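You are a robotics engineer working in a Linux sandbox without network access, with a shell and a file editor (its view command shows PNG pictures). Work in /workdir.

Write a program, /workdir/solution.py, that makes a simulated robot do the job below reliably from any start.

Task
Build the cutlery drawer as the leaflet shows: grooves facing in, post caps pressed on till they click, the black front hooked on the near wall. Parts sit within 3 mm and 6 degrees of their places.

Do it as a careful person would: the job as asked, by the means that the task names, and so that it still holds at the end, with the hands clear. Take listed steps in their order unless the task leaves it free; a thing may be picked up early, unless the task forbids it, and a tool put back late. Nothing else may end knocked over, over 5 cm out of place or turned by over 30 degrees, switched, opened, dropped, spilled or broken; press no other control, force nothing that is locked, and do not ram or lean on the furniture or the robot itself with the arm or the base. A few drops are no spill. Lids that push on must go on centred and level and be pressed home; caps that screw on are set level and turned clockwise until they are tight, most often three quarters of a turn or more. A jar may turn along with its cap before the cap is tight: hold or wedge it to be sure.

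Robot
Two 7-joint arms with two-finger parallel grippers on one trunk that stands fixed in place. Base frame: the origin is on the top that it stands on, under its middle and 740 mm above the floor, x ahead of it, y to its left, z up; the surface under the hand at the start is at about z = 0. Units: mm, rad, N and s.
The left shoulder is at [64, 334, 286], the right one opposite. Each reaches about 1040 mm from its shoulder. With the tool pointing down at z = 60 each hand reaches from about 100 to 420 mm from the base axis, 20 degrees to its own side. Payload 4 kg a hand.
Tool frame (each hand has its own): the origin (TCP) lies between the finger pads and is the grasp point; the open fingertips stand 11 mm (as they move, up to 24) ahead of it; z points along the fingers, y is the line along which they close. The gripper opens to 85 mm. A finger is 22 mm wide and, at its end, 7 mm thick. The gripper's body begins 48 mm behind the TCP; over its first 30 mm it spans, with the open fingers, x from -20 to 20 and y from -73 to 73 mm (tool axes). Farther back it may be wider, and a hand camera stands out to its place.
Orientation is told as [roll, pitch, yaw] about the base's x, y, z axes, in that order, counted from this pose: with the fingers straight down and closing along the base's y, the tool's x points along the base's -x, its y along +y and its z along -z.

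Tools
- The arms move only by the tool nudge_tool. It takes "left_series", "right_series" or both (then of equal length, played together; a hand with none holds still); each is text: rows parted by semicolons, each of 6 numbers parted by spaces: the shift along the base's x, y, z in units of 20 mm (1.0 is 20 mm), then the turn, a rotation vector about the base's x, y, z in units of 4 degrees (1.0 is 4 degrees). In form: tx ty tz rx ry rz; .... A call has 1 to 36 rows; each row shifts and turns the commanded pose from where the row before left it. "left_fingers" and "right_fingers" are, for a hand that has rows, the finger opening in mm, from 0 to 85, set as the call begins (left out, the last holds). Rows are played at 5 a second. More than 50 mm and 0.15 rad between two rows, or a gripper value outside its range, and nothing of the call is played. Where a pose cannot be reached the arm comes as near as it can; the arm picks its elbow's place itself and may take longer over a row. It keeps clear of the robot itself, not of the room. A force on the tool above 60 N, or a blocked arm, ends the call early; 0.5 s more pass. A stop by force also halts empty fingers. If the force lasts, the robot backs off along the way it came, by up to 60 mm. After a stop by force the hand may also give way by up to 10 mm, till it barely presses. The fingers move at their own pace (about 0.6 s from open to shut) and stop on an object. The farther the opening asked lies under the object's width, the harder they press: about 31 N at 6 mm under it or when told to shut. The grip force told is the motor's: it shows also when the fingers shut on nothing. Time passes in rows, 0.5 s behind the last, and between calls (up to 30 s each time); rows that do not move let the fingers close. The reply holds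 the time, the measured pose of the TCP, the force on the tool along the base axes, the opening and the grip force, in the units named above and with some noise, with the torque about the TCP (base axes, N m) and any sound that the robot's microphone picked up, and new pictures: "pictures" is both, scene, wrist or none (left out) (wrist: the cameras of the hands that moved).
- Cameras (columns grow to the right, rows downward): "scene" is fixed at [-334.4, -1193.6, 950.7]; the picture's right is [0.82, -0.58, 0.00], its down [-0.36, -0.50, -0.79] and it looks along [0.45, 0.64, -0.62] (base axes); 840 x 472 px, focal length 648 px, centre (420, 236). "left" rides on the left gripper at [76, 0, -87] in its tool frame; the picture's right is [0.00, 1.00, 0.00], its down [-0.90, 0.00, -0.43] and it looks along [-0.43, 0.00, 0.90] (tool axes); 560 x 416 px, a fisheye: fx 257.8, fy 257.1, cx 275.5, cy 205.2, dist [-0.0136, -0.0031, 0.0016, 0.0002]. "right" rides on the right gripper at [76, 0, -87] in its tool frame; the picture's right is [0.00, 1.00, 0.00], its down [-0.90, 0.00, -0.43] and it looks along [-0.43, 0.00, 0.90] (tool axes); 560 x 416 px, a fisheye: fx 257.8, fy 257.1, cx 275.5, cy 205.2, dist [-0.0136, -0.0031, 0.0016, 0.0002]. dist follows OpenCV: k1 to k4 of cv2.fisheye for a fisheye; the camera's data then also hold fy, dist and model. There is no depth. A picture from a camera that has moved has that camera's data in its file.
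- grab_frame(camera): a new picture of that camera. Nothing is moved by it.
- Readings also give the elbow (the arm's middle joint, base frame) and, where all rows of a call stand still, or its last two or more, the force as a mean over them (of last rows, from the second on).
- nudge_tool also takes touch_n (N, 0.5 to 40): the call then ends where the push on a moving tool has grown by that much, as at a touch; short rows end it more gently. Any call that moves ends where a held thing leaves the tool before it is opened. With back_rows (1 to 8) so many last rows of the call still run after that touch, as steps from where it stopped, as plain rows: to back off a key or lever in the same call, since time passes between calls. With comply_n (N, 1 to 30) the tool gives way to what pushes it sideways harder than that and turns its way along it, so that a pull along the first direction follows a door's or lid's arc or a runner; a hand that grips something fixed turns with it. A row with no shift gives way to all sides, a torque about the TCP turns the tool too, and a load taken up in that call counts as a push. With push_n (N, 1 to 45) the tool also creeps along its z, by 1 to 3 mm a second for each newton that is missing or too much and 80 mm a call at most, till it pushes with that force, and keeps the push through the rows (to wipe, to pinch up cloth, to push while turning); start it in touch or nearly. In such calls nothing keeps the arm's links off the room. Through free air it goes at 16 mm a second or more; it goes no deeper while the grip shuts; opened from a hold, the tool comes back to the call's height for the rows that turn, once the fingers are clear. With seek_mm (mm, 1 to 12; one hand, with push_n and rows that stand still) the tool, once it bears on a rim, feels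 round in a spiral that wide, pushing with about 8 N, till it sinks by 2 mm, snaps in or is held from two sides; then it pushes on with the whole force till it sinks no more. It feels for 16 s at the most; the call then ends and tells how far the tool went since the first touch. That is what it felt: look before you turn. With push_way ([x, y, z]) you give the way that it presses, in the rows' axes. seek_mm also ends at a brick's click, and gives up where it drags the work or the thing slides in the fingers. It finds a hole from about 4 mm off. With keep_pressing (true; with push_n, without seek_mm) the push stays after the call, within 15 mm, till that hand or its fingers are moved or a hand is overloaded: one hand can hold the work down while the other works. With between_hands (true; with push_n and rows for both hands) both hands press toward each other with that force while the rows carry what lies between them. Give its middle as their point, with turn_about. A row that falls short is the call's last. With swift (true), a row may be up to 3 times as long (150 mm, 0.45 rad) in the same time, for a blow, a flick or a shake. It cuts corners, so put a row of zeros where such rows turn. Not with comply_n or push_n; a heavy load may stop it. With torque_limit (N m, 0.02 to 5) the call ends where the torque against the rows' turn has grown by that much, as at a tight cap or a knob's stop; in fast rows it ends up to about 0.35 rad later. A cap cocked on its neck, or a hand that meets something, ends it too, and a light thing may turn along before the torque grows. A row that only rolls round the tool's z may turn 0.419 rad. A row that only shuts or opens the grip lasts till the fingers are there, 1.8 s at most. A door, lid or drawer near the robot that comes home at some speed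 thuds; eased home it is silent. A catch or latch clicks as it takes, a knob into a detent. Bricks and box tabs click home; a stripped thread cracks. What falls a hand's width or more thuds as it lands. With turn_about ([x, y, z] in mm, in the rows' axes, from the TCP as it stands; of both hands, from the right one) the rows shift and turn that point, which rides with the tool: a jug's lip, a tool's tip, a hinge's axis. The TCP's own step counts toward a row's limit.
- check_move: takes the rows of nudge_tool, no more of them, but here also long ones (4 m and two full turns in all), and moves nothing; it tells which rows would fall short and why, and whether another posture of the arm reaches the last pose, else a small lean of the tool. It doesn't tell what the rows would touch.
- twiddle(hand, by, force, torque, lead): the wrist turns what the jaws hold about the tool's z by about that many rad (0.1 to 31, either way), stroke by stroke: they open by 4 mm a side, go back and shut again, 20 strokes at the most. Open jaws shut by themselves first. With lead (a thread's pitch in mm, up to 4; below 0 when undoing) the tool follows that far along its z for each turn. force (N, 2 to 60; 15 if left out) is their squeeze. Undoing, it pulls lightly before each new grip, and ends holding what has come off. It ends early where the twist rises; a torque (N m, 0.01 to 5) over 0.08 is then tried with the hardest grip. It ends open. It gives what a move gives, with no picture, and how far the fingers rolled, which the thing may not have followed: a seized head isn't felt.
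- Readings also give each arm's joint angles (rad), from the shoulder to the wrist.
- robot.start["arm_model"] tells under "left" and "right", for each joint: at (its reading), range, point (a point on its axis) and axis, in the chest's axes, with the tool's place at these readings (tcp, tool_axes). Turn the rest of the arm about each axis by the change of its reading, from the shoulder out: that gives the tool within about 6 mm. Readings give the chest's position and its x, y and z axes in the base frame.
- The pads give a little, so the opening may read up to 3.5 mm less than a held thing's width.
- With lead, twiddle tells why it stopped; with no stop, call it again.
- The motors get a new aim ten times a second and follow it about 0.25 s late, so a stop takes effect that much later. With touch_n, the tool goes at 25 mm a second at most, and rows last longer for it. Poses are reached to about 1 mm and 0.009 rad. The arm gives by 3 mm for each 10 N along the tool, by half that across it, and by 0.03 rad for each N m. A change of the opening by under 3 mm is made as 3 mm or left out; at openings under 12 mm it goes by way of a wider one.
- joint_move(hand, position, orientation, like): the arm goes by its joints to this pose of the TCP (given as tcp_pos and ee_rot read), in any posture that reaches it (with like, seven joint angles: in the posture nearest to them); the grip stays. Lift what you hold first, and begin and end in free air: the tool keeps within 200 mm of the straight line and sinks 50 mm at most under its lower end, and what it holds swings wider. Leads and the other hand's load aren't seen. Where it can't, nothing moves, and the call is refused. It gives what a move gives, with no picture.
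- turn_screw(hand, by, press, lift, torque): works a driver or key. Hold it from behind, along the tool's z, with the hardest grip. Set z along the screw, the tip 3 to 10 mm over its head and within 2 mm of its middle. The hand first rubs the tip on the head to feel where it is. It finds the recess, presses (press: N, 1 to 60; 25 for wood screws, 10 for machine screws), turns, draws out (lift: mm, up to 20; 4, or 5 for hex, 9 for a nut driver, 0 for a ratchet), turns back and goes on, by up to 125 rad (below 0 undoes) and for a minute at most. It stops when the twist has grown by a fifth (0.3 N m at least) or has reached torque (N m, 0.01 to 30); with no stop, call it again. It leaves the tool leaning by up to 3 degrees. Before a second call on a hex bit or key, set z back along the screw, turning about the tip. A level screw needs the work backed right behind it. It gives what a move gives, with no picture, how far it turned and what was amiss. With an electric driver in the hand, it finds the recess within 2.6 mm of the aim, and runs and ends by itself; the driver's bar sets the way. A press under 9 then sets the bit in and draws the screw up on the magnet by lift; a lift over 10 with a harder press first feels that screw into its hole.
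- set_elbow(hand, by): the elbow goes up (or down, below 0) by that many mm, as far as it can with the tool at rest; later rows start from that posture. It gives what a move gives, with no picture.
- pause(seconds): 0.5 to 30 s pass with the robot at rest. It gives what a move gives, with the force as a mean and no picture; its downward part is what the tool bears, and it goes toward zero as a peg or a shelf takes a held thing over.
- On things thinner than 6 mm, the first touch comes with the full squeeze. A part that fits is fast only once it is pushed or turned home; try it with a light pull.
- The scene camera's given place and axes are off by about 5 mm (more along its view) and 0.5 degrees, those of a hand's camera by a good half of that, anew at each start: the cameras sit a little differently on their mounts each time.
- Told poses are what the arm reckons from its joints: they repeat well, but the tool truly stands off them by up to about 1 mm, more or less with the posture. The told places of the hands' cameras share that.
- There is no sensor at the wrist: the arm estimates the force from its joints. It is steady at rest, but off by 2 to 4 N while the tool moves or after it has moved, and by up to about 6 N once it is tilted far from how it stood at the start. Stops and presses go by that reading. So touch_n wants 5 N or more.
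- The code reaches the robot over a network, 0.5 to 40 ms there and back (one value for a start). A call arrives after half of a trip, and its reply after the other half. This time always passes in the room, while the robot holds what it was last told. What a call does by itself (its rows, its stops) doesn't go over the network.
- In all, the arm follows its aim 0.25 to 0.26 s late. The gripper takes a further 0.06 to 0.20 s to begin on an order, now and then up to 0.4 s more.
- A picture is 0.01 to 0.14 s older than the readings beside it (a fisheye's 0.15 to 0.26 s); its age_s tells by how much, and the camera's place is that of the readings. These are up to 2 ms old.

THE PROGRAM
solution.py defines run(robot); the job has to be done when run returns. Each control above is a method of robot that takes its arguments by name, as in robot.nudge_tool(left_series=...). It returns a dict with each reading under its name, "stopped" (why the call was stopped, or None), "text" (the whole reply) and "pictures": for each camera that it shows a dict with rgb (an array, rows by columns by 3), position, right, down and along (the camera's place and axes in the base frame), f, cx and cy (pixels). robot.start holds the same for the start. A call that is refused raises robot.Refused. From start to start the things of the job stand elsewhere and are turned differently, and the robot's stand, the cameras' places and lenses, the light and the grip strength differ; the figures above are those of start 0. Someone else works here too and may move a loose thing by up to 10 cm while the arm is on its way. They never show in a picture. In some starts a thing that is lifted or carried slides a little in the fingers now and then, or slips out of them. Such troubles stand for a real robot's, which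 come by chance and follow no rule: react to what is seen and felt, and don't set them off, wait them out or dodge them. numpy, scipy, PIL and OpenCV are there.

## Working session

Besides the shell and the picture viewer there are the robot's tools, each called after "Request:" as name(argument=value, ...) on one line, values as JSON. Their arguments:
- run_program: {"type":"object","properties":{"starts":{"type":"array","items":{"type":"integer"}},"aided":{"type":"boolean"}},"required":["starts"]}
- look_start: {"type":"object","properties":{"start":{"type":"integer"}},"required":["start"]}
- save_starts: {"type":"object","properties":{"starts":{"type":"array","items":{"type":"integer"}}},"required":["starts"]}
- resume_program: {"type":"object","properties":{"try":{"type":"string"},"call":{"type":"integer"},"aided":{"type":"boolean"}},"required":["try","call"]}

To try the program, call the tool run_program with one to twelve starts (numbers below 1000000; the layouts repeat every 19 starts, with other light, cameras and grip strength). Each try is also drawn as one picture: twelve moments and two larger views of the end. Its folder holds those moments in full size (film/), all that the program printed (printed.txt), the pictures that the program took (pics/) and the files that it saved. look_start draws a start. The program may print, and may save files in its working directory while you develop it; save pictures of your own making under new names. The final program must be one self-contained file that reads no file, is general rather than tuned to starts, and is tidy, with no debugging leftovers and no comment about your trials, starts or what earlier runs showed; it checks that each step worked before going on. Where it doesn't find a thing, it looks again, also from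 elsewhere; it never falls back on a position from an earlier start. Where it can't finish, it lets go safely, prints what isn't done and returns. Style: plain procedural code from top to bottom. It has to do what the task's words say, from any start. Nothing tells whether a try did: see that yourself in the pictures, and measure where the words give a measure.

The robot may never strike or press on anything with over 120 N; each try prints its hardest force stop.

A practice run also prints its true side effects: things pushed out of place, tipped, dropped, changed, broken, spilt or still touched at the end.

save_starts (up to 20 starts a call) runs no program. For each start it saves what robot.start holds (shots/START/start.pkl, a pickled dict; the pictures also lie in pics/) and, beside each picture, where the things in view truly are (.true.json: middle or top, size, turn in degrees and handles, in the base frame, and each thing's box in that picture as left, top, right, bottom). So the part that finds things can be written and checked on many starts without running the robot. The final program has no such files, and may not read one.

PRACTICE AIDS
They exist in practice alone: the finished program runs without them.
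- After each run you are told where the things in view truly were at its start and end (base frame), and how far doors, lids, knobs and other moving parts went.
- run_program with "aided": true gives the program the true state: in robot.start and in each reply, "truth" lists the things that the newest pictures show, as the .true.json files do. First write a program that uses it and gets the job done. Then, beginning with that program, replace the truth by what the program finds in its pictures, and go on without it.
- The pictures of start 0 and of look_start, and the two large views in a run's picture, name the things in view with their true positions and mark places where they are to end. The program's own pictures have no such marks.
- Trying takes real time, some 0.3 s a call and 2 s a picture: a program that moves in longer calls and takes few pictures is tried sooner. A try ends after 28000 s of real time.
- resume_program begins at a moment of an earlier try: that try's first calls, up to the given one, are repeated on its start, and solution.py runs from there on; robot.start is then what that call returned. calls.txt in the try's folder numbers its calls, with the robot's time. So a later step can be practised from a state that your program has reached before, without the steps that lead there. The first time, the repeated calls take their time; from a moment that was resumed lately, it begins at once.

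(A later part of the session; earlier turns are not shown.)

```bash
cd /workdir; cat src/10_shapes.py src/20_vision.py
```

```text
"""Builds the cutlery drawer in the leaflet's order.

Each part is found with the hand cameras, measured again from close by, gripped,
measured in the fingers, eased into its place and then checked there.
Units are mm, rad and N. Poses are 4 x 4 matrices in the robot's base frame.
"""
import itertools
from contextlib import suppress
from dataclasses import dataclass, replace
from functools import cache
from types import SimpleNamespace

import cv2
import numpy as np
from scipy.ndimage import binary_fill_holes, gaussian_filter1d, minimum_filter1d
from scipy.optimize import linear_sum_assignment
from scipy.spatial import cKDTree
from scipy.spatial.transform import Rotation

HANDS = ("left", "right")
DEG = np.pi / 180
cell = SimpleNamespace()  # what is known of the robot and the things, filled in by run()


class Trouble(Exception):
    """A step did not work out."""


class Lost(Trouble):
    """A part is not where it was thought to be."""


# ---------------------------------------------------------------- poses

def pose(x=0.0, y=0.0, z=0.0, rx=0.0, ry=0.0, rz=0.0):
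    """A shift and a rotation vector as a pose."""
    matrix = np.eye(4)
    matrix[:3, :3] = cv2.Rodrigues(np.array([rx, ry, rz], float))[0]
    matrix[:3, 3] = x, y, z
    return matrix


def unpose(matrix):
    return np.r_[matrix[:3, 3], Rotation.from_matrix(matrix[:3, :3]).as_rotvec()]


def between(first, second):
    """The second pose in the axes of the first."""
    return np.linalg.inv(first) @ second


def apply(matrix, points):
    return np.asarray(points, float) @ matrix[:3, :3].T + matrix[:3, 3]


def raised(matrix, by):
    return pose(z=by) @ matrix


def backed(tool, by):
    return tool @ pose(z=-by)


def at_height(matrix, z):
    return raised(matrix, z - matrix[2, 3])


def heading(matrix):
    return np.arctan2(matrix[1, 0], matrix[0, 0])


def wrap(angle):
    return (angle + np.pi) % (2 * np.pi) - np.pi


def lean_of(matrix):
    """The angle of a pose's z from the vertical."""
    return np.arccos(np.clip(matrix[2, 2], -1, 1))


def unit(vectors):
    return vectors / (np.linalg.norm(vectors, axis=-1, keepdims=True) + 1e-12)


DOWN = pose(rx=np.pi)  # fingers down, the camera on the +x side
HALF_TURN = pose(rz=np.pi)


# ---------------------------------------------------------------- shapes
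# A shape is a set of boxes (x0, x1, y0, y1, z0, z1) with points along its edges. A part's
# x runs along it, its grooves or hooks face +y and its origin is the middle of its foot.

@dataclass(eq=False)
class Shape:
    name: str
    colour: str
    size: np.ndarray
    boxes: np.ndarray
    edges: np.ndarray
    bulk: np.ndarray  # its boxes and what else of it a hand has to keep clear of
    cuts: tuple = ()


@dataclass(eq=False)
class Part:
    form: Shape
    at: np.ndarray
    score: float = 0.0


def inside(boxes, points, margin=0.0):
    points = points[:, None]
    return ((points > boxes[:, 0::2] - margin) & (points < boxes[:, 1::2] + margin)).all(2).any(1)


def hull_of(boxes):
    return np.c_[boxes[:, 0::2].min(0), boxes[:, 1::2].max(0)].reshape(1, 6)


def shape(name, colour, size, boxes, spacing=3.0, extras=()):
    """Each edge point has a tangent and the normals of the two faces that meet there."""
    boxes, axes, rows = np.array(boxes, float), np.eye(3), []
    for box, along in itertools.product(boxes, range(3)):
        a, b = (along + 1) % 3, (along + 2) % 3
        start, end = box[2 * along:2 * along + 2]
        count = max(3, int((end - start) / spacing))
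        for side_a, side_b in itertools.product((0, 1), repeat=2):
            corner = axes[a] * box[2 * a + side_a] + axes[b] * box[2 * b + side_b]
            for t in np.linspace(start, end, count + 2)[1:-1]:
                rows.append([corner + axes[along] * t, axes[along],
                             axes[a] * (2 * side_a - 1), axes[b] * (2 * side_b - 1)])
    rows = np.array(rows)
    point, first, second = rows[:, 0], 0.2 * rows[:, 2], 0.2 * rows[:, 3]
    covered = inside(boxes, point + first - second) | inside(boxes, point - first + second)
    return Shape(name, colour, np.array(size, float), boxes, rows[~covered], np.vstack([boxes, *extras]))


def spans(length, cuts):
    """The stretches of a board that its 7 mm cuts leave."""
    ends = [-length / 2] + [c + side for c in cuts for side in (-3.5, 3.5)] + [length / 2]
    return list(zip(ends[0::2], ends[1::2]))


def wall_shape(name, length, grooves):
    boxes = [(-length / 2, length / 2, -5, 1, 0, 60)]
    boxes += [(a, b, 1, 5, 0, 60) for a, b in spans(length, grooves)]
    wall = shape(name, "pale", (length, 10, 60), boxes)
    wall.cuts = grooves
    return wall


def divider_shape(name, length, notches, whole, notched):
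    boxes = [(-length / 2, length / 2, -3, 3, *whole)]
    boxes += [(a, b, -3, 3, *notched) for a, b in spans(length, notches)]
    return shape(name, "brown", (length, 6, 42), boxes)


def rails_shape(form):
    """The stretch of a rack's two rails in which a part of this form stands."""
    gauge, reach = (50, 25) if form.size[0] < 200 else (40, 25 if form.size[1] < 10 else 38)
    return shape("rails", "pale", (2 * gauge + 20, 2 * reach, RAIL - RACK),
                 [(x - 10, x + 10, -reach, reach, -RACK, RAIL - RACK) for x in (-gauge, gauge)], 20.0)


def bin_shape():
    boxes = [(-39.5, 39.5, y, y + 3, 0, 56) for y in (-27.5, 24.5)]
    boxes += [(x, x + 3, -24.5, 24.5, 0, 56) for x in (-39.5, 36.5)]
    tub = shape("bin", "teal", (79, 55, 56), boxes + [(-36.5, 36.5, -24.5, 24.5, 0, 2)], 2.0)
    points = tub.edges[:, 0]
    tub.edges = tub.edges[(np.abs(points[:, :2]) < (33, 21)).any(1) & (points[:, 2] > 50)]  # all but its rim is rounded
    return tub


def ring(centre, radius, up):
    """Edge points round the top (up = 1) or the foot (up = -1) of a cylinder."""
    angles = np.linspace(0, 2 * np.pi, int(3.3 * radius), endpoint=False)
    out = np.c_[np.cos(angles), np.sin(angles), 0 * angles]
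    return np.array([[centre + radius * o, (-o[1], o[0], 0), o, (0, 0, up)] for o in out])


def cap_shape():
    cap = shape("post cap", "grey", (24, 24, 15), [(-8.4, 8.4, -8.4, 8.4, 0, 15)],
                extras=[(-12, 12, -6, 6, 0, 15), (-6, 6, -12, 12, 0, 15)])
    cap.edges = np.vstack([ring((0, 0, 15), 10.6, 1), ring((0, 0, 0), 11.8, -1)])
    return cap


def at_corners(boxes):
    """Boxes given about a post, outward, at all four posts."""
    return [(*sorted(x + np.sign(x) * np.array(box[:2])), *sorted(y + np.sign(y) * np.array(box[2:4])), *box[4:])
            for (x, y), box in itertools.product(POSTS, boxes)]


def bottom_shape():
    post = [(-6, 12, -6, 12), (-12, -5.8, -12, -5.8), (5.8, 12, -12, -6), (-12, -6, 5.8, 12)]
    boxes = [(-102, 102, -142, 142, 4, FLOOR)] + at_corners([(*piece, FLOOR, RIM) for piece in post])
    pegs_and_jig = at_corners([(-6, 6, -6, 6, RIM, RIM + 8), (-13, 28, -28, 28, 0, 10)])
    bottom = shape("drawer bottom", "white", (204, 284, FLOOR), boxes, 4.0, pegs_and_jig)
    pegs = [ring((x, y, RIM + 8), 4, 1) for x, y in POSTS]
    bottom.edges = np.vstack([bottom.edges[bottom.edges[:, 0, 2] >= FLOOR], *pegs])
    return bottom


RACK, RAIL, FLOOR, RIM = 4.0, 14.0, 12.0, 72.0  # heights of the racks' slots and rails, the drawer's floor and posts
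WORKPLACE = np.array([(-320, 100, -560, 480, -10, 300)])  # this job's part of the bench, in the drawer's frame
GROOVES = (-64, 0, 64)
POSTS = [(90, 130), (90, -130), (-90, 130), (-90, -130)]
BOTTOM = bottom_shape()
LONG_WALL = wall_shape("long wall", 245, GROOVES)
SHORT_WALL = wall_shape("short wall", 165, (0,))
LONG_DIVIDER = divider_shape("long divider", 257, GROOVES, (0, 21), (21, 42))
CROSS_DIVIDER = divider_shape("cross divider", 177, (0,), (21, 42), (0, 21))
BIN = bin_shape()
CAP = cap_shape()
FRONT = shape("front", "black", (284, 16, 80), [
    (-142, 142, -8, 8, 0, 80),
    (-117, -93, 8, 30, 65, 68), (-117, -93, 27, 30, 51, 65),
    (93, 117, 8, 30, 65, 68), (93, 117, 27, 30, 51, 65)], extras=[(-65, 65, -35, -8, 35, 45)])
BOARDS = [LONG_WALL, SHORT_WALL, LONG_DIVIDER, CROSS_DIVIDER]
FORMS = BOARDS + [BIN, CAP, FRONT]
RAILS = {form: rails_shape(form) for form in BOARDS + [FRONT]}
SEATS = {  # the leaflet's steps in order, in the drawer's frame
    LONG_WALL: [pose(90, 0, FLOOR, rz=np.pi / 2), pose(-90, 0, FLOOR, rz=-np.pi / 2)],
    SHORT_WALL: [pose(0, 130, FLOOR, rz=np.pi), pose(0, -130, FLOOR)],
    LONG_DIVIDER: [pose(0, 0, FLOOR, rz=np.pi / 2)],
    CROSS_DIVIDER: [pose(0, y, FLOOR) for y in GROOVES],
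    BIN: [pose(-44, 32, FLOOR), pose(44, -32, FLOOR)],
    CAP: [pose(x, y, RIM) for x, y in POSTS],
    FRONT: [pose(-111, 0, 7, rz=-np.pi / 2)]}


# ---------------------------------------------------------------- cameras

def project(view, points):
    """Columns and rows of points in a hand camera's fisheye picture."""
    local = (points - view.camera[:3, 3]) @ view.camera[:3, :3]
    off_axis = np.hypot(local[..., 0], local[..., 1])
    angle = np.arctan2(off_axis, local[..., 2])
    scale = angle * np.polyval(view.bend, angle ** 2) / np.maximum(off_axis, 1e-9)
    return local[..., :2] * scale[..., None] * view.focal + view.centre


def sample(image, pixels):
    """The picture's values at any array of pixels."""
    flat = pixels.reshape(-1, 2).astype(np.float32)
    padded = np.resize(flat, (len(flat) // 1024 + 1, 1024, 2))
    values = cv2.remap(image, padded, None, cv2.INTER_LINEAR, borderMode=cv2.BORDER_REPLICATE)
    return values.reshape(-1, *image.shape[2:])[:len(flat)].reshape(pixels.shape[:-1] + image.shape[2:])


def finger_lead(width):
    """How far the fingertips stand ahead of the TCP at this opening."""
    return np.sqrt(57.0 ** 2 - (width / 2 - 5) ** 2) - 32.7


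def hand_outline(width):
    """Boxes in the tool's frame that hide things from its camera."""
    boxes, lead, half = [(-22, 22, -42, 42, -200, -56)], finger_lead(width), width / 2
    for side in (-1, 1):
        boxes.append((-12.5, 12.5, *sorted(side * (half + np.array([-0.3, 12]))), -30, lead + 2))
        boxes.append((-21, 21, *sorted(side * (half + np.array([-0.6, 14]))), -45, lead - 41))
        boxes.append((-21, 21, *sorted(side * np.array([min(half, 5 + half / 2) - 0.6, half + 14])), -110, -38))
        boxes.append((-10, 10, *sorted(side * np.array([half + 10, 90])), -110, lead - 47))
    return np.array(boxes, float)


def make_view(hand, picture, tool, width):
    told = np.eye(4)
    told[:3] = np.array([picture[key] for key in ("right", "down", "along", "position")]).T
    rgb = np.asarray(picture["rgb"], np.float32)
    return SimpleNamespace(
        hand=hand, rgb=rgb, maps={}, told=told, camera=told @ cell.mount[hand], tool=tool,
        outline=hand_outline(width), focal=np.array([picture["f"], picture["fy"]]),
        centre=np.array([picture["cx"], picture["cy"]]), bend=np.r_[picture["dist"][::-1], 1.0])


TINTS = {  # warmth, greenness and lightness, as logarithms against the white plate: mean, spread
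    "pale": ((0.42, 0.06, 0.0), (0.22, 0.09, 0.35)),
    "brown": ((0.70, -0.045, -0.97), (0.25, 0.10, 0.47)),
    "black": ((-0.06, -0.01, -1.45), (0.26, 0.07, 0.55)),
    "grey": ((-0.04, -0.012, -0.87), (0.14, 0.05, 0.60)),
    "teal": ((-0.59, 0.27, -0.55), (0.27, 0.14, 0.65)),
    "shaded pale": ((0.68, 0.05, -0.8), (0.25, 0.10, 0.9)),
    "shaded brown": ((1.05, -0.03, -1.6), (0.35, 0.13, 0.6)),
    "deep brown": ((0.62, -0.10, -2.5), (0.30, 0.08, 0.3)),
    "dark": ((0.05, -0.01, -1.8), (0.30, 0.09, 0.75)),
    "shaded teal": ((-0.74, 0.32, -1.2), (0.26, 0.15, 1.2)),
    "deep teal": ((-0.34, 0.15, -2.55), (0.17, 0.10, 0.35)),
    "white": ((0.02, 0.01, -0.07), (0.13, 0.05, 0.40))}


def likeness(view, colour):
    """How much each pixel has this colour, 0 to 1."""
    if colour not in view.maps:
        red, green, blue = cv2.split(np.log(cv2.GaussianBlur(view.rgb, (0, 0), 0.7) / cell.white[view.hand] + 0.05))
        mean, spread = TINTS[colour]
        tints = np.dstack([red - blue, green - (red + blue) / 2, green])
        view.maps[colour] = np.exp(-0.5 * (((tints - mean) / spread) ** 2).sum(2)).astype(np.float32)
    return view.maps[colour]


def crossed(boxes, frame, eye, points):
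    """Whether the line from each point to the eye passes through one of the boxes."""
    back = np.linalg.inv(frame)
    start = apply(back, points)[:, None]
    ray = apply(back, eye) - start + 1e-9
    hit = np.ones(len(points), bool)
    for group in (hull_of(boxes), boxes):
        first, second = ((group[:, k::2] - start[hit]) / ray[hit] for k in (0, 1))
        enter = np.maximum(np.minimum(first, second).max(2), 0)
        leave = np.minimum(np.maximum(first, second).min(2), 1)
        hit[hit] = (enter < leave).any(1)
    return hit


def visible(view, points, things=()):
    """Whether points are in the picture, hidden neither by the hand nor by things (shape, pose)."""
    pixels = project(view, points)
    size = np.array(view.rgb.shape[1::-1])
    shown = ((pixels > 5) & (pixels < size - 6)).all(1)
    shown &= np.linalg.norm(pixels - size / 2, axis=1) < size[0] / 2 - 12
    for boxes, frame in [(view.outline, view.tool)] + [(s.boxes, at) for s, at in things]:
        shown[shown] = ~crossed(boxes, frame, view.camera[:3, 3], points[shown])
    return shown


# ---------------------------------------------------------------- fitting a shape's edges

def edges_in_view(view, form, at, others):
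    """The edge points that this view should show."""
    edges = form.edges
    eye = apply(np.linalg.inv(at), view.camera[:3, 3])
    facing = np.einsum("nkj,nj->nk", edges[:, 2:], unit(eye - edges[:, 0]))
    edges = edges[(facing.max(1) > 0.15) & ((facing.min(1) < 0) | (form.colour != "teal"))]
    clear = edges[:, 0] + 0.3 * (edges[:, 2] + edges[:, 3])
    return edges[visible(view, apply(at, clear), [(form, at)] + list(others))]


def colour_steps(colours):
    """For rows of colours a quarter pixel apart: the strength of the step at each, plain and against the grain."""
    slope = 4 * np.linalg.norm(gaussian_filter1d(colours, 2.5, axis=1, order=1), axis=2)
    return slope, slope / (3.0 + 0.03 * gaussian_filter1d(colours.mean(2), 8, axis=1))


def edge_profiles(view, form, at, edges, reach):
    """The steps across each edge point, from the inside out. A bin stands out by its lack of red."""
    pixels = project(view, apply(at, edges[:, 0]))
    along = unit(project(view, apply(at, edges[:, 0] + edges[:, 1])) - pixels)
    outward = project(view, apply(at, edges[:, 0] + (edges[:, 2] + edges[:, 3]) * (1, 1, 0))) - pixels
    across = along @ np.array([[0, 1], [-1, 0]])
    across *= np.where((across * outward).sum(1) < 0, -1, 1)[:, None]
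    steps = np.arange(-4 * reach - 8, 4 * reach + 9) / 4
    grid = pixels[:, None] + steps[:, None] * across[:, None]
    colours = np.mean([sample(view.rgb, grid + k * along[:, None]) for k in (-1.5, -0.5, 0.5, 1.5)], 0)
    if form.colour == "teal":
        slope = contrast = np.maximum(gaussian_filter1d(colours / cell.white[view.hand] @ (200, 0, -200), 3, order=1), 0)
    else:
        slope, contrast = colour_steps(colours)
    return pixels, across, slope[:, 8:-8], contrast[:, 8:-8]


def find_edges(view, form, at, edges, reach):
    """Where the picture has a step near each edge point, its direction and how sure that is."""
    pixels, across, slope, contrast = edge_profiles(view, form, at, edges, reach)
    steps = np.linspace(-reach, reach, slope.shape[1])
    peaks = (slope[:, 1:-1] >= slope[:, :-2]) & (slope[:, 1:-1] > slope[:, 2:])
    merit = peaks * (np.sqrt(contrast) * np.exp(-0.5 * (steps / reach) ** 2))[:, 1:-1]
    rows, best = np.arange(len(edges)), merit.argmax(1) + 1
    before, peak, after = (slope[rows, best + k] for k in (-1, 0, 1))
    nudge = np.clip((before - after) / (2 * (before - 2 * peak + after) - 1e-9), -1, 1) / 4
    sure = np.clip(contrast[rows, best] - 0.6, 0, 1) * peaks.any(1)
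    return pixels + across * (steps[best] + nudge)[:, None], across, sure


def settle(arrange, guess, spread, reaches):
    """Moves the unknowns till the edges of the (view, shape, pose, others) that arrange gives
    for them lie on the pictures' edges. Spread says how far each may be from its guess.
    Returns them, and each edge point with whether it was found."""
    guess, spread = np.array(guess, float), np.array(spread, float)
    values, free = guess.copy(), np.flatnonzero(spread)
    for reach in reaches:
        marks = []
        for view, form, at, others in arrange(values):
            edges = edges_in_view(view, form, at, others)
            marks.append((edges, *find_edges(view, form, at, edges, reach)))
        sure = np.concatenate([mark[3] for mark in marks])

        def misses(trial):
            return np.concatenate([((project(view, apply(at, edges[:, 0])) - found) * across).sum(1)
                                   for (view, _, at, _), (edges, found, across, _) in zip(arrange(trial), marks)])

        miss = misses(values)
        slopes = np.array([(misses(values + 0.01 * spread * np.eye(len(values))[k]) - miss) / 0.01 for k in free]).T
        step = np.zeros(len(free))
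        for scale in np.geomspace(reach, reach / 5, 8):
            weight = 2 * sure / (1 + ((miss + slopes @ step) / scale) ** 2) ** 2
            weighted = slopes.T * weight
            step = -np.linalg.solve(weighted @ slopes + np.eye(len(free)),
                                    weighted @ miss + (values - guess)[free] / spread[free])
        values[free] += step * spread[free]
    found = (np.abs(misses(values)) < reach / 1.5) & (sure > 0.2)
    return values, np.concatenate([mark[0] for mark in marks]), found
```

```bash
cd /workdir; cat src/30_search.py
```

```text
# ---------------------------------------------------------------- finding things in pictures

def level_grid(origin, counts, step):
    """Points on the level plane around the origin; rows run along its x."""
    x, y = np.meshgrid(*[(np.arange(n) - (n - 1) / 2) * step for n in counts], indexing="ij")
    return apply(origin, np.stack([x, y, 0 * x], -1))


def spot_drawer(view):
    """The score and pose of the best white plate of the drawer's size with darker bench all round."""
    white = view.rgb.min(2) / np.percentile(view.rgb.min(2), 97)
    best = (-1.0, None)
    for yaw in np.arange(-42, 43, 3) * DEG:
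        points = level_grid(pose(*view.tool[:2, 3], FLOOR, rz=yaw), (150, 220), 4.0)
        shown = visible(view, points.reshape(-1, 3)).reshape(150, 220)
        plan = np.where(shown, np.minimum(sample(white, project(view, points)), 0.8), 0.4)
        sides = [np.roll(strip, side * (half - 1), axis) - np.roll(strip, side * (half + 2), axis)
                 for axis, half, strip in ((0, 25, cv2.blur(plan, (51, 3))), (1, 35, cv2.blur(plan, (3, 31))))
                 for side in (-1, 1)]
        score = np.min(sides, 0) + np.mean(sides, 0)
        peak = np.unravel_index(score.argmax(), score.shape)
        if score[peak] > best[0]:
            best = score[peak], pose(*points[peak][:2], rz=yaw)
    return best


def plan_of(colour, views, points):
    """How much the points have this colour, judged most by the views from straight above."""
    total, weights = 0.4e-6, 1e-6  # what no view shows stays undecided
    for view in views:
        ray = view.camera[:3, 3] - points
        distance = np.linalg.norm(ray, axis=-1)
        weight = (ray[..., 2] / distance) ** 4 * (200 / distance) ** 2
        weight[weight < 0.004] = 0
        weight[weight > 0] *= visible(view, points[weight > 0])
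        total, weights = total + weight * sample(likeness(view, colour), project(view, points)), weights + weight
    return (total / weights).astype(np.float32)


def top_pattern(form, yaw, step):
    """Weights that sum a plan over the form's top face, less its border and what is beyond a board's ends."""
    length, width = form.size[:2] / 2
    count = int((length + 26) / step) * 2 + 1
    x, y, _ = np.abs(level_grid(pose(rz=-yaw), (count, count), step)).transpose(2, 0, 1)
    outside = np.hypot(x, y) - length if form is CAP else np.maximum(x - length, y - width)
    if form is BIN:
        outside = np.abs(outside + 1.5) - 1.5
    areas = [(1, np.clip(0.5 - outside / step, 0, 1)), (-1, (outside > 2) & (outside < 7))]
    if length > 5 * width:
        areas.append((-0.8, (np.abs(x - length - 14) < 10) & (y < width)))
    return sum(weight * area / area.sum() for weight, area in areas)


def spot(form, views, origin, extent, step=2.0):
    """What looks like the form in an area around the origin, each with its score."""
    points = level_grid(at_height(origin, form.size[2] + 2), [int(e / step) for e in extent], step)
    plan = plan_of(form.colour, views, points)
    yaws = [0.0] if form is CAP else np.linspace(0, np.pi, 2 * int(form.size[0] / 4), endpoint=False)
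    best, best_yaw = np.full(plan.shape, -1.0), np.zeros(plan.shape)
    for yaw in yaws:
        score = cv2.filter2D(plan, -1, top_pattern(form, yaw, step), borderType=cv2.BORDER_CONSTANT)
        best_yaw[score > best] = yaw
        best = np.maximum(best, score)
    peaks = (best >= cv2.dilate(best, np.ones((9, 9)))) & (best > 0.22)
    return [Part(form, pose(*point[:2], 2, rz=heading(origin) + yaw), score)
            for score, point, yaw in zip(best[peaks], points[peaks], best_yaw[peaks])]


def leaflet_edge(views):
    """For places along the drawer's y, how far behind its middle the white of the leaflets begins."""
    points = level_grid(at_height(cell.drawer @ pose(165), 0), (20, 330), 4.0)
    white = cv2.blur(plan_of("white", views, points), (9, 1)) > 0.35
    first = np.where(white.any(0), white.argmax(0), len(white))
    return apply(np.linalg.inv(cell.drawer), points[0])[:, 1], minimum_filter1d(125 + 4 * first, 41)


def assembly(drawer):
    """The bottom and all that is built on it, as shapes and poses."""
    return [(BOTTOM, drawer)] + [(form, drawer @ local) for form, local in cell.built]


def scenery(but=None):
    return (assembly(cell.drawer) + [(RAILS[slot.form], slot.at) for slot in cell.slots]
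            + [(part.form, part.at) for part in cell.loose + cell.astray if part is not but])


def footing(part):
    """The height at which a part stands: in a rack's slot or on the bench."""
    in_slot = any((np.abs(between(slot.at, part.at)[:2, 3]) < (90, 8)).all() for slot in cell.slots)
    return RACK if part.form in RAILS and (in_slot or not cell.slots) else 0.0


def overlaps(part, form, at):
    """Whether the part, seen from above, covers some of another thing."""
    length, width = part.form.size[:2] / 2
    points = apply(between(at, part.at), box_points([(-length, length, -width, width, 0, 0)], 4))
    return (np.abs(points[:, :2]) < form.size[:2] / 2 - 3 * (form is CAP)).all(1).any()


def free_seats(form):
    taken = [seat[:3, 3] for other, seat in cell.built if other is form]
    return [seat for seat in SEATS[form] if not any(np.allclose(seat[:3, 3], place) for place in taken)]


def in_stock(form):
    return [part for part in cell.loose if part.form is form]


def take_stock(views, origin, extent):
    """Adds the likeliest loose parts in an area to the stock, as many of each form as are missing."""
    wanted = [form for form in FORMS for _ in free_seats(form)[len(in_stock(form)):]]
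    finds = [part for form in FORMS if form in wanted for part in spot(form, views, origin, extent)]
    for part in sorted(finds, key=lambda part: -part.score):
        taken = [(BOTTOM, cell.drawer)] + [(other.form, other.at) for other in cell.loose]
        ours = inside(WORKPLACE, between(cell.drawer, part.at)[None, :3, 3], 70)[0]
        if ours and part.form in wanted and not any(overlaps(part, *other) for other in taken):
            wanted.remove(part.form)
            cell.loose.append(part)
            measure(part, sorted(views, key=lambda view: np.linalg.norm(view.camera[:3, 3] - part.at[:3, 3]))[:2])


def outline_found(form, edges, found):
    """How well the outline of the form's top was found, 0 to 1."""
    top = edges[:, 0, 2] > form.size[2] - 0.1
    ends = top & (np.abs(edges[:, 0, 0]) > form.size[0] / 2 - 0.6)
    shares = [found[part].sum() / (part.sum() + 1) for part in (top, top if form is CAP else ends)]
    return np.sqrt(shares[0] * shares[1])


def faces_right(form, at, views):
    """Whether a wall's dark grooves or the front's grey hooks show on its +y side rather than on the other."""
    marks = [(x + dx, 3.2, 60) for x in form.cuts for dx in (-1.5, 0, 1.5)]
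    if form is FRONT:
        marks = box_points([(x - 7, x + 7, 15, 25, 68, 68) for x in (-105, 105)], 4)
    evidence = 0.0
    for view in views:
        points = np.array([apply(at, marks), apply(at @ HALF_TURN, marks)])
        shown = visible(view, points[0]) & visible(view, points[1])
        image = likeness(view, "grey") if form is FRONT else -np.log(view.rgb[..., 1] + 5)
        this, other = sample(image, project(view, points))
        evidence += ((this - other) * shown).mean()
    return evidence > 0


def measure(part, views):
    """Fits a standing part to the views and finds which way it faces. Returns how well it fits."""
    form, others, fits = part.form, scenery(part), []
    sided = form is FRONT or bool(form.cuts)
    for turn in (0, np.pi) if sided else (0,):
        start = at_height(part.at, footing(part)) @ pose(rz=turn)
        values, edges, found = settle(
            lambda v: [(view, form, start @ pose(*v[:3], rz=v[3]), others) for view in views],
            np.zeros(4), (5, 5, 0.2, 0 if form is CAP else 0.06), (8, 5, 3, 3) if form is BIN else (8, 5, 3, 2, 2))
        at, quality = start @ pose(*values[:3], rz=values[3]), outline_found(form, edges, found)
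        fits.append(((sided and faces_right(form, at, views)) + quality + found.sum() / (len(found) + 1), quality, at))
    _, quality, part.at = max(fits, key=lambda fit: fit[0])
    return quality


def find_near(part, view):
    """Finds a part again in a close view. Returns whether it is there."""
    others = [(other.form, other.at) for other in cell.loose if other is not part] + [(BOTTOM, cell.drawer)]
    finds = [find for find in spot(part.form, [view], part.at, part.form.size[:2] + 200)
             if not any(overlaps(find, *other) for other in others)]
    before = part.at
    for find in sorted(finds, key=lambda find: np.linalg.norm(find.at[:2, 3] - before[:2, 3]) / 300 - find.score)[:3]:
        part.at = find.at
        quality = measure(part, [view])
        trace("near", find.score, quality)
        if quality > 0.5:
            return True
    part.at = before
    return False
```

```bash
cd /workdir; cat src/60_fallen.py
```

```text
# ---------------------------------------------------------------- finding a part that has fallen

SHADES = {  # the further tints of a part's shaded sides
    "pale": ["shaded pale"], "brown": ["shaded brown", "deep brown"], "teal": ["shaded teal", "deep teal"],
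    "black": ["dark"], "grey": []}
LIKELY, SURE = 0.87, 0.96  # scores of a fit
TELLTALES = {  # lines and patches that look uneven only if the part lies the way round that is supposed
    LONG_DIVIDER: [(x - 9, x + 9, y, y, 33, 33) for x in GROOVES for y in (-3.3, 3.3)],
    CROSS_DIVIDER: [(-9, 9, y, y, 7, 11) for y in (-3.3, 3.3)],
    BIN: [(-35, 35, -23, 23, 56.3, 56.3)],
    CAP: [(-6, 6, -6, 6, -0.3, -0.3)],
    FRONT: [(-20, 20, -35.3, -35.3, 28, 52)] + [(x - 25, x + 25, 30.3, 30.3, 58, 58) for x in (-105, 105)]}


def unexplained(view, form):
    """How much each pixel has the form's colour, and whether it counts: not where the hand or a known thing may be the cause."""
    clear = np.zeros(view.rgb.shape[:2], np.uint8)
    cv2.circle(clear[2:-2], (clear.shape[1] // 2, clear.shape[0] // 2), clear.shape[1] // 2 - 12, 1, -1)
    things = [(other.bulk[int(other is BOTTOM):], at) for other, at in scenery() if form is not BIN or other is BIN]
    things += [([(-48, 48, -48, 48, 0, 150)], pose(*place[:2])) for place in [*cell.shoulder.values(), (0, 0)]]
    for boxes, at in things + [(view.outline, view.tool)]:
        for box in boxes:
            pixels = project(view, apply(at, box_points([box + np.tile((-1.5, 1.5), 3)], 25)))
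            cv2.fillConvexPoly(clear, cv2.convexHull(pixels.round().astype(np.int32)), 0)
    tints = [likeness(view, tint) for tint in [form.colour] + SHADES[form.colour]]
    colour = np.max(tints, 0)
    if form is BIN:  # its inside may be too dark to have a colour
        rim = np.maximum(*tints[:2]) > 0.3
        colour = np.maximum(colour, binary_fill_holes(rim) * np.float32(0.7))
    return np.dstack([colour * clear, clear])


def colour_fit(form, maps, turns, middles):
    """For poses, as rotations and middles: how much more of the form's colour lies within its outline than round it."""
    half = form.size / 2 - 1.5 * (form is CAP) * np.array([1, 1, 0])
    edges = shape("", "", form.size, [np.c_[-half, half].ravel()], 30.0).edges
    within = np.random.default_rng(0).uniform(-1, 1, (48, 3)) * half
    points = np.vstack([within, edges[:, 0] + 3 * (edges[:, 2] + edges[:, 3])])
    points = np.einsum("nij,pj->npi", turns, points) + middles[:, None]
    inner, outer = np.array([0.3, 1]) * 6 * len(maps), np.array([0.3, 1]) * 2 * len(maps)
    for view, image in maps:
        eye = np.einsum("nji,nj->ni", turns, view.camera[:3, 3] - middles)
        facing = np.einsum("pkj,npj->npk", edges[:, 2:], eye[:, None] - edges[:, 0]) > 0
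        values = sample(image, project(view, points))
        inner = inner + values[:, :48].sum(1)
        outer = outer + (values[:, 48:] * (facing[..., :1] != facing[..., 1:])).sum(1)
    sunk = np.maximum(np.abs(turns[:, 2]) @ half - middles[:, 2] - 1, 0)
    return inner[:, 0] / inner[:, 1] - outer[:, 0] / outer[:, 1] - 0.03 * sunk


def hot_spots(form, maps, centre, reach, avoid):
    """Points over the workplace near a centre that have the form's colour in all views, unlike their surroundings."""
    count = int(3 * np.prod(reach)) + 30000
    cloud = centre * (1, 1, 0) + np.random.default_rng(0).uniform((-1, -1, 0), (1, 1, 1), (count, 3)) * (*reach, 110)
    cloud = cloud[inside(WORKPLACE, apply(np.linalg.inv(cell.drawer), cloud), 20)]
    for place in avoid:
        cloud = cloud[np.linalg.norm(cloud[:, :2] - place[:2], axis=1) > 40 + form.size[0] / 2]
    if not len(cloud):
        raise Lost("the %s is not on its part of the bench" % form.name)
    heat = np.zeros(len(cloud))
    for view, image in maps:
        colour = image[..., 0] + 0.3 * (1 - image[..., 1])
        heat += sample(colour - cv2.GaussianBlur(colour, (0, 0), form.size[2] / 2), project(view, cloud))
    return cloud[np.argsort(-heat)[:1000]]


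def colour_maps(form, views):
    return [(view, unexplained(view, form)) for view in views]


def likely_poses(form, maps, centre, reach, avoid=(), level=False):
    """The poses, turned anyhow or lying level, in which a part near the centre best explains the colours in the views."""
    chance, half = np.random.default_rng(0), form.size / 2
    middles = np.tile(hot_spots(form, maps, centre, reach, avoid), (5, 1))
    angles = Rotation.random(len(middles), random_state=0).as_euler("xyz")
    if level:
        angles[:, :2] = np.round(angles[:, :2] / (np.pi / 2)) * np.pi / 2
    turns = Rotation.from_euler("xyz", angles).as_matrix()
    best = np.argsort(-colour_fit(form, maps, turns, middles))[:48]
    turns, middles = turns[best], middles[best]
    levers = np.hypot(np.roll(half, 1), np.roll(half, 2))
    for step, size in enumerate(np.geomspace(min(14, half[0] / 2), 0.4, 24)):
        moves = chance.normal(0, size, (len(middles), 30, 6)) * (chance.random((len(middles), 30, 6)) < 0.5)
        moves[:, 0] = 0
        moves[:, :10, 0] *= half[0] / half[2]  # a long part may be far out along its length
        moves[..., 3:] *= (np.abs(turns[:, None, 2]) if level else 1) / levers
        tried = turns[:, None] @ Rotation.from_rotvec(moves[..., 3:].reshape(-1, 3)).as_matrix().reshape(-1, 30, 3, 3)
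        places = middles[:, None] + np.einsum("nij,nkj->nki", turns, moves[..., :3])
        scores = colour_fit(form, maps, tried.reshape(-1, 3, 3), places.reshape(-1, 3)).reshape(-1, 30)
        kept = np.argsort(-scores.max(1))[:max(6, 48 - 4 * step)]
        turns, middles = (values[kept, scores[kept].argmax(1)] for values in (tried, places))
    poses = np.tile(np.eye(4), (len(turns), 1, 1))
    poses[:, :3, :3], poses[:, :3, 3] = turns, middles
    trace("colour", np.round(np.sort(scores.max(1))[::-1][:6], 2), np.round(middles[0]), np.round(np.arcsin(turns[0][2].clip(-1, 1)) / DEG))
    return [Part(form, at @ pose(z=-half[2]), score) for at, score in zip(poses, scores[kept].max(1))]


def middle_of(part):
    return apply(part.at, (0, 0, part.form.size[2] / 2))


def turned_over(form, at, rx=0.0, ry=0.0, rz=0.0):
    """The pose turned about the part's middle."""
    return at @ pose(0, 0, form.size[2] / 2, rx, ry, rz) @ pose(z=-form.size[2] / 2)


def lookalikes(form, at):
    """The poses in which the form has the same outline."""
    if form is BIN:
        return [turned_over(form, at, rx=k * np.pi / 2) for k in range(4)]
    return [at] + [turned_over(form, at, *np.pi * axis) for axis in np.eye(3)[:1 if form is CAP else 3]]


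def lowest(form, at):
    points = form.edges[:, 0] if form is CAP else box_points(form.bulk, 300)
    return apply(at, points)[:, 2].min()


def levelled(form, at):
    """The pose set level where it nearly is, and not under the bench."""
    up, half = at[2, :3], form.size / 2
    flat = unit(up * (np.abs(up) * np.hypot(half, half[np.abs(up).argmax()]) > 3))
    at = turned_over(form, at, *np.cross(flat, up))
    return raised(at, max(0, -lowest(form, at)))


def unevenness(form, at, views):
    """How uneven the form's telltales look in this pose: above 0 if it is the right way round."""
    found = []
    for view, box in itertools.product(views, TELLTALES.get(form, ())):
        points = apply(at, box_points([box], 2))
        points = points[visible(view, points, scenery() + [(form, at)])]
        if len(points) > 15:
            shades = np.log(sample(view.rgb, project(view, points)) / cell.white[view.hand] + 0.05)
            found.append(min(shades.std(0).mean(), 0.3) - 0.1)
    return sum(found) / (len(found) + 1)


def fit_anyhow(form, at, maps):
    """Fits a part's edges to the views, however it lies. Returns it, with how well it fits as its score."""
    views, others, half = [view for view, _ in maps], scenery(), form.size / 2
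    spread = np.r_[2, 2, 2, 2 / np.hypot(np.roll(half, 1), np.roll(half, 2))]
    spread[3:] *= (3, 3, 0) if form is CAP else 1

    def placed(values):
        return at @ pose(*values[:3]) @ turned_over(form, np.eye(4), *values[3:])

    values, _, found = settle(lambda v: [(view, form, placed(v), others) for view in views], np.zeros(6), spread,
                              (10, 6, 3, 2) if form is BIN else (5, 3, 2))
    part = Part(form, placed(values))
    points = apply(part.at, box_points(form.boxes, 8))
    sunk = sum(inside(other.boxes, apply(np.linalg.inv(place), points), -2.5).mean() for other, place in others)
    colour = colour_fit(form, maps, part.at[None, :3, :3], middle_of(part)[None])[0]
    part.score = found.sum() / (len(found) + 10) + colour / 2 + 0.03 * min(lowest(form, part.at) + 2, 0) - 3 * sunk
    trace("fit", np.round(middle_of(part)), np.round(np.arcsin(part.at[2, :3]) / DEG), round(found.mean(), 2), len(found), colour, unevenness(form, part.at, views), sunk, lowest(form, part.at), part.score)
    return part


def look_round(centre, radius, height, angles):
    """Views of a place from round about, with the camera on the far side of the hand."""
    stands = [(nearest_hand(centre), apply(pose(*centre, rz=angle), (radius, 0, 0)), height, angle + np.arange(-2, 3) * 0.6)
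              for angle in angles]
    return look_about(stands)


def pin_down(form, views, middle, up):
    """The part that lies anyhow near a point, fitted to close views by its colour and then by its edges.
    Where the views do not tell which way round it is, its z is taken to be nearest to up."""
    def best_of(poses):
        return max((fit_anyhow(form, at, maps) for at in poses), key=lambda part: part.score)

    maps, poses = colour_maps(form, views), []
    for level in (False, True):
        rough = likely_poses(form, maps, middle, 20 + form.size[[0, 0]] / 3, level=level)
        poses += [find.at for find in rough[:2 if form is BIN else 5] if find.score > rough[0].score - 0.1]
    if form is CAP:
        rests = [pose()] + [pose(rz=k * np.pi / 4) @ pose(ry=np.pi / 2) for k in range(4)]
        poses += [pose(*middle_of(rough[0])) @ rest @ pose(z=-form.size[2] / 2) for rest in rests]
    part = best_of([same for at in poses for same in (lookalikes(form, at) if form is BIN else [at])])
    if form in RAILS:  # colours tell least how a board is rolled about its long edges
        part = best_of([part.at @ pose(z=edge, rx=roll * DEG) @ pose(z=-edge)
                        for edge in (0, form.size[2]) for roll in range(-30, 31, 10)])
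    part = max((fit_anyhow(form, at, maps) for at in lookalikes(form, part.at)),
               key=lambda way: way.score + 2 * unevenness(form, way.at, views) + 0.06 * way.at[:3, 2] @ up)
    trace("located", form.name, np.round(middle_of(part), 1), np.round(np.arcsin(part.at[2, :3]) / DEG), part.score, rough[0].score)
    return part


def places_to_look(lost):
    """Where a lost part was seen last, if it was, and then the places round there that have its colour."""
    middle, tried = middle_of(lost), []
    if lost.score:
        yield middle
    maps = colour_maps(lost.form, look_round(middle, 60, 250, np.arange(4) * np.pi / 2))
    for _ in range(3):
        tried.append(middle_of(likely_poses(lost.form, maps, middle, (230, 230), tried)[0]))
        yield tried[-1]


def locate(lost):
    """Finds a part that may lie anyhow near where it was last known."""
    form, finds = lost.form, []
    radius = 55 if form in (CAP, BIN) else 25 + form.size[0] / 8
    for middle in places_to_look(lost):
        for turn in range(2):
            angles = np.arange(1, 8, 2) * np.pi / 4 + len(finds) * np.pi / 6
            views = look_round(middle, radius, 125 + middle[2] / 2 + form.size[0] / 6, angles)
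            finds.append(pin_down(form, views, middle, lost.at[:3, 2]))
            centred, middle = np.linalg.norm((middle_of(finds[-1]) - middle)[:2]) < radius, middle_of(finds[-1])
            if finds[-1].score > SURE and centred:
                break
        if max(find.score for find in finds) > SURE:
            break
    part = max(finds, key=lambda part: part.score)
    if part.score < LIKELY:
        raise Lost("the %s is not found where it was lost" % form.name)
    if form.cuts and part.at[2, 2] < 0:  # a wall is the same either way up
        part.at = turned_over(form, part.at, ry=np.pi)
    return Part(form, levelled(form, part.at), part.score)


# ---------------------------------------------------------------- standing a fallen part up

def pinch_planes(form):
    """Planes between opposite faces that the fingers can pinch: the pose of each, its half sizes and the width."""
    length, thickness, height = form.size
    planes = [(pose(z=height / 2), length / 2, height / 2, thickness),
              (pose(z=height / 2, rx=np.pi / 2), length / 2, thickness / 2, height)]
    if form is CAP:
        planes[:1] = [(pose(z=height / 2, rz=turn * DEG), 4, height / 2, thickness) for turn in range(0, 180, 15)]
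    if form is FRONT:  # or by its handle
        planes.append((pose(0, -30, 40, rx=np.pi / 2), 40, 5, 10))
    if form is BIN:  # or lengthwise, or by one of its walls
        planes.append((pose(z=height / 2, rz=np.pi / 2), thickness / 2, height / 2, length))
        planes += [(pose(0, side * 26.4, height / 2), length / 2, height / 2, 2.2) for side in (-1, 1)]
        planes += [(pose(side * 38.4, 0, height / 2, rz=np.pi / 2), thickness / 2, height / 2, 2.2) for side in (-1, 1)]
    return planes


@cache
def pinches(form):
    """All grips that leave the hand clear of the part itself: cost, the tool's pose in the part's frame and width."""
    found, own = [], [(form, np.eye(4))]
    for plane, half_x, half_z, width in pinch_planes(form):
        offsets = (0, -28, 28, -45, 45) if half_x > 60 else (0, -18, 18) if half_x > 30 else (0, -5, 5)
        points = hand_points(min(85, width + 18))
        for offset, angle, depth, side in itertools.product(offsets, np.arange(0, 360, 15) * DEG, (22, 15, 8.5, 5), (0, np.pi)):
            out = min(half_x / (abs(np.sin(angle)) + 1e-9), half_z / (abs(np.cos(angle)) + 1e-9))
            tips = plane @ pose(offset, ry=angle) @ pose(z=out - depth, rz=side)
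            lever = abs(apply(tips, (0, 0, depth / 2))[0])
            grip = tips @ DOWN @ pose(z=-finger_lead(width))
            if lever < 50 and depth < 2 * out + 12 and has_room(grip, points, own, 0.5, -np.inf):
                found.append(((22 - depth) / 8 + lever / 18 + max(0, width - 67) / 4 + 2 * (width < 3), grip, width))
    return sorted(found, key=lambda pinch: pinch[0])


def has_room(tool, points, things, margin=2.0, bench=-3.0):
    """Whether the points of a hand that comes along its own axis to this pose keep clear of the bench and the things."""
    points = np.concatenate([apply(tool @ pose(z=-back), points) for back in (0, 6, 17, 30, 45)])
    return points[:, 2].min() > bench and not any(
        inside(form.bulk, apply(np.linalg.inv(at), points[points[:, 2] < 130]), margin).any()
        for form, at in things if np.linalg.norm(at[:2, 3] - tool[:2, 3]) < 350)


def slant(tool):
    """The cost of holding the tool at a slant, and infinite where that is too flat."""
    lean = lean_of(tool @ DOWN)
    return (lean / (35 * DEG)) ** 2 if lean < 64 * DEG else np.inf


def accessible(plan, at):
    """Whether the hand has the reach and the room to come to a part in this pose, and to lift it."""
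    tool, points, things = at @ plan.grip, hand_points(plan.wide), scenery(plan.part)
    start = backed(tool, 45)
    return (has_room(tool, points, things) and not bumps(start, points, things + [(plan.form, at)])
            and all(np.isfinite(easy(plan.hand, stop, points)) for stop in (tool, start, raised(tool, 125), raised(start, 80))))


def takes(part, to_stand=False):
    """The plans by which a hand can take a part as it lies, the best first."""
    plans, hull = [], hand_points(45)[::11]
    for (cost, grip, width), hand in itertools.product(pinches(part.form), HANDS):
        tool = part.at @ grip
        cost += slant(tool) + (slant(grip) if to_stand else 0)
        if cost < np.inf:
            cost += easy(hand, tool, hull) + 3 * sum(alike(tool, other) for other in cell.shunned)
            plans.append(SimpleNamespace(cost=cost, part=part, form=part.form, hand=hand, grip=grip, width=width,
                                         wide=min(85, width + 18)))
    for plan in sorted((plan for plan in plans if plan.cost < np.inf), key=lambda plan: plan.cost):
        if has_room(part.at @ plan.grip, hand_points(plan.width), scenery(part), 0.0, -0.7) and accessible(plan, part.at):
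            yield plan


def gap_between(first, second):
    """How far two parts are apart, seen from above."""
    clouds = [apply(part.at, box_points(part.form.bulk[:1], 25))[:, :2] for part in (first, second)]
    return cKDTree(clouds[0]).query(clouds[1])[0].min()


def free_places(form, rest):
    """Poses, each with a cost, in which the form could be set down in this attitude: in a rack or on the bare bench."""
    taken = cKDTree(np.concatenate([apply(at, box_points(hull_of(other.bulk), 12))[:, :2] for other, at in scenery()]))
    rest, found = raised(rest, -lowest(form, rest)), []
    footprint = apply(rest, box_points(form.bulk, 20))
    for x, y, yaw in itertools.product(range(-280, 81, 45), range(-520, 456, 65), range(0, 360, 30)):
        local = pose(x, y, rz=yaw * DEG)
        place = cell.drawer @ local
        room = min(50, taken.query(apply(place, footprint)[:, :2], distance_upper_bound=50)[0].min())
        reach = min(np.linalg.norm(place[:2, 3] - shoulder[:2]) for shoulder in cell.shoulder.values())
        if room > 18 and inside(WORKPLACE, apply(local, footprint)).all():
            found.append((2 + (50 - room) / 15 + abs(reach - 400) / 80, place @ rest))
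    for slot in cell.slots:
        if slot.form is form and lean_of(rest) < DEG and not any(overlaps(slot, part.form, part.at) for part in cell.loose):
            found += [(0, slot.at), (0, slot.at @ HALF_TURN)]
    return [(cost, at) for cost, at in found if all(gap_between(Part(form, at), part) > 70 for part in cell.astray)]


def place_for(plan, places, usable):
    """The easiest of the places to which the plan's hand can bring the part and that is usable afterwards, or None."""
    hull = np.concatenate([hand_points(plan.wide)[::11], apply(np.linalg.inv(plan.grip), box_points(plan.form.bulk, 40))])
    costs = [cost + easy(plan.hand, at @ plan.grip, hull) + np.linalg.norm((at - plan.part.at)[:2, 3]) / 600 for cost, at in places]
    fitting = (places[k][1] for k in np.argsort(costs) if costs[k] < np.inf and accessible(plan, places[k][1]))
    return next((at for at in itertools.islice(fitting, 6) if usable(Part(plan.form, at))), None)


def meeting_pose(giver, taker):
    """A pose of the part in mid-air at which both hands can have their grips on it, or None."""
    left, right = sorted((giver, taker), key=lambda plan: plan.hand)
    up, across = -unit(left.grip[:3, 2] + right.grip[:3, 2]), unit(right.grip[:3, 2] - left.grip[:3, 2])
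    frame = pose(*(left.grip[:3, 3] + right.grip[:3, 3]) / 2)
    frame[:3, :3] = np.c_[np.cross(across, up), across, up]
    hull = np.concatenate([hand_points(85)[::11], apply(np.linalg.inv(giver.grip), box_points(giver.form.bulk, 40))])
    poses = [pose(x, y, z, rz=yaw * DEG) @ pose(ry=pitch * DEG) @ np.linalg.inv(frame) for x, y, z, yaw, pitch
             in itertools.product((300, 360, 240), (0, -90, 90), (180, 240), (0, -25, 25), (0, -20))]
    costs = [sum(easy(plan.hand, backed(at @ plan.grip, by), hull if plan is giver and not by else hull[:60])
                 for plan in (giver, taker) for by in (0, 110)) + (np.inf if lowest(giver.form, at) < 115 else at[2, 3] / 200)
             for at in poses]
    return poses[np.argmin(costs)] if np.isfinite(min(costs)) else None


def takers(giver):
    """The plans by which the other hand can take the part over, from above its top, the best first."""
    form, other = giver.form, HANDS[giver.hand == "left"]
    first = cKDTree(np.concatenate([apply(giver.grip, hand_points(width)) for width in (giver.width, giver.wide)]))
    for cost, grip, width in pinches(form):
        if cost < 3.5 and grip[2, 2] < -0.8 and -0.45 < grip[:3, 2] @ giver.grip[:3, 2] < 0.35 and width < 70:
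            if all(apart(first, apply(backed(grip, by), hand_points(width + 30)), 14) for by in (0, 30)):
                yield SimpleNamespace(part=giver.part, form=form, hand=other, grip=grip, width=width, wide=width + 30)


def can_be_fitted(part):
    return any(plan_grip(part, seat) for seat in free_seats(part.form))


def plan_standing(part, plans=None):
    """The plan, with its target, by which one hand stands the part up, or None."""
    for plan in itertools.islice(plans or takes(part, to_stand=True), 6):
        plan.target = place_for(plan, free_places(part.form, np.eye(4)), can_be_fitted)
        if plan.target is not None:
            return plan
    return None


def plan_upright(part):
    """Plans for one hand, or for one and then the other, that stand the part up, or None."""
    direct = plan_standing(part)
    if direct:
        return [direct]
    for giver in itertools.islice(takes(part), 0 if part.form is CAP else 25):
        for taker in itertools.islice(takers(giver), 4):
            giver.target = meeting_pose(giver, taker)
            if giver.target is not None and plan_standing(part, [taker]):
                return [giver, taker]
    return None


def rests(part, upside_down=False):
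    """The plans that can lay the part on its side, or on its top, each with that attitude."""
    for plan, sign in itertools.product(itertools.islice(takes(part), 400), (1, -1)):
        across, along = plan.grip[:3, 1], plan.grip[:3, 2]
        side = np.cross((0, 0, 1), across) if abs(across[2]) < 0.1 else np.eye(3)[np.abs(along).argmax()]
        up, rest = sign * (np.eye(3)[2] if upside_down else side), np.eye(4)
        rest[:3, :3] = np.cross(across, up), across, up
        steady = upside_down or part.form in (BIN, CAP) or (part.form in BOARDS and abs(up[1]) > 0.5)
        if steady and up[2] < 0.5 and abs(up @ across) < 0.1 and -up @ along > np.cos(50 * DEG):
            yield plan, rest


def plan_rescue(part):
    """Plans that stand the part up, or else lay it better for that, or None."""
    plans = plan_upright(part)
    if plans:
        return plans
    for upside_down, usable in ((False, plan_upright), (True, lambda laid: plan_upright(laid) or any(rests(laid)))):
        for plan, rest in itertools.islice(rests(part, upside_down), 8):
            plan.target = place_for(plan, free_places(part.form, rest), usable)
            if plan.target is not None:
                return [plan]
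    return None


def overhangs(other, part):
    points = apply(between(other.at, part.at), box_points(part.form.boxes, 5))
    return inside(other.form.bulk - (0, 0, 0, 0, 100, 0), points, -2).any()


def plan_clearing(part):
    """The plan that moves the nearest neighbour of a fallen part out of the way."""
    for other in sorted(cell.loose, key=lambda other: gap_between(other, part) - 50 * overhangs(other, part)):
        plan = gap_between(other, part) < 70 and plan_standing(other)
        if plan:
            return [plan]
    raise Trouble("no hand can stand the fallen %s up" % part.form.name)


def lift_fallen(load):
    hand, tool = load.hand, load.part.at @ load.grip
    cell.shunned.append(tool)  # should this fail, another grip is tried
    travel(hand, backed(tool, 45), fingers=load.wide)
    if not reach_in(load):
        raise Trouble("the fingers met something on their way to the fallen %s" % load.form.name)
    close_on(load)
    if carry(load, steps(cell.aim[hand], raised(tool, 25), 5), touch_n=12):
        raise Trouble("the fallen %s is stuck" % load.form.name)
    carry(load, steps(cell.aim[hand], raised(tool, 110), 25))


def hand_over(giver, taker):
    """Passes the load from one hand to the other in mid-air."""
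    transport(giver, giver.target)
    taker.part = Part(giver.form, measured(giver.hand) @ giver.held)
    travel(taker.hand, backed(taker.part.at @ taker.grip, 80), fingers=taker.wide, alone=False)
    if reach_in(taker):
        close_on(taker)
    cell.load, free = (taker, giver) if cell.load is taker and holds(taker) else (giver, taker)
    let_go(free, 90)
    park(free.hand, alone=False)
    if free is taker:
        raise Trouble("the other hand did not get hold of the %s" % giver.form.name)
    taker.origin = taker.target


def retrieve():
    """Finds the part that last went astray. If it neither stands nor sits in its seat, it is stood up."""
    part = locate(cell.astray.pop())
    form, upright, at = part.form, lean_of(part.at) < 5 * DEG, between(cell.drawer, part.at)
    seats = [seat for seat in free_seats(form) if upright and np.linalg.norm(seat[:3, 3] - at[:3, 3]) < 3]
    if seats:
        cell.built.append((form, seats[0]))
    elif upright and abs(part.at[2, 3] - footing(part)) < 3.5 and can_be_fitted(part):
        cell.loose.append(Part(form, pose(*part.at[:3, 3], rz=heading(part.at))))
    else:
        plans = not any(overhangs(other, part) for other in cell.loose) and plan_rescue(part)
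        cell.astray.append(part)
        plans = plans or plan_clearing(part)
        for plan in plans: trace("rescue", plan.form.name, plan.hand, plan.width, np.round(unpose(plan.grip), 2), np.round(unpose(plan.target), 2))
        lift_fallen(plans[0])
        if plans[1:]:
            hand_over(*plans)
        set_down(plans[-1], plans[-1].target)
        cell.astray.append(Part(plans[-1].form, plans[-1].target, 1.0))
```

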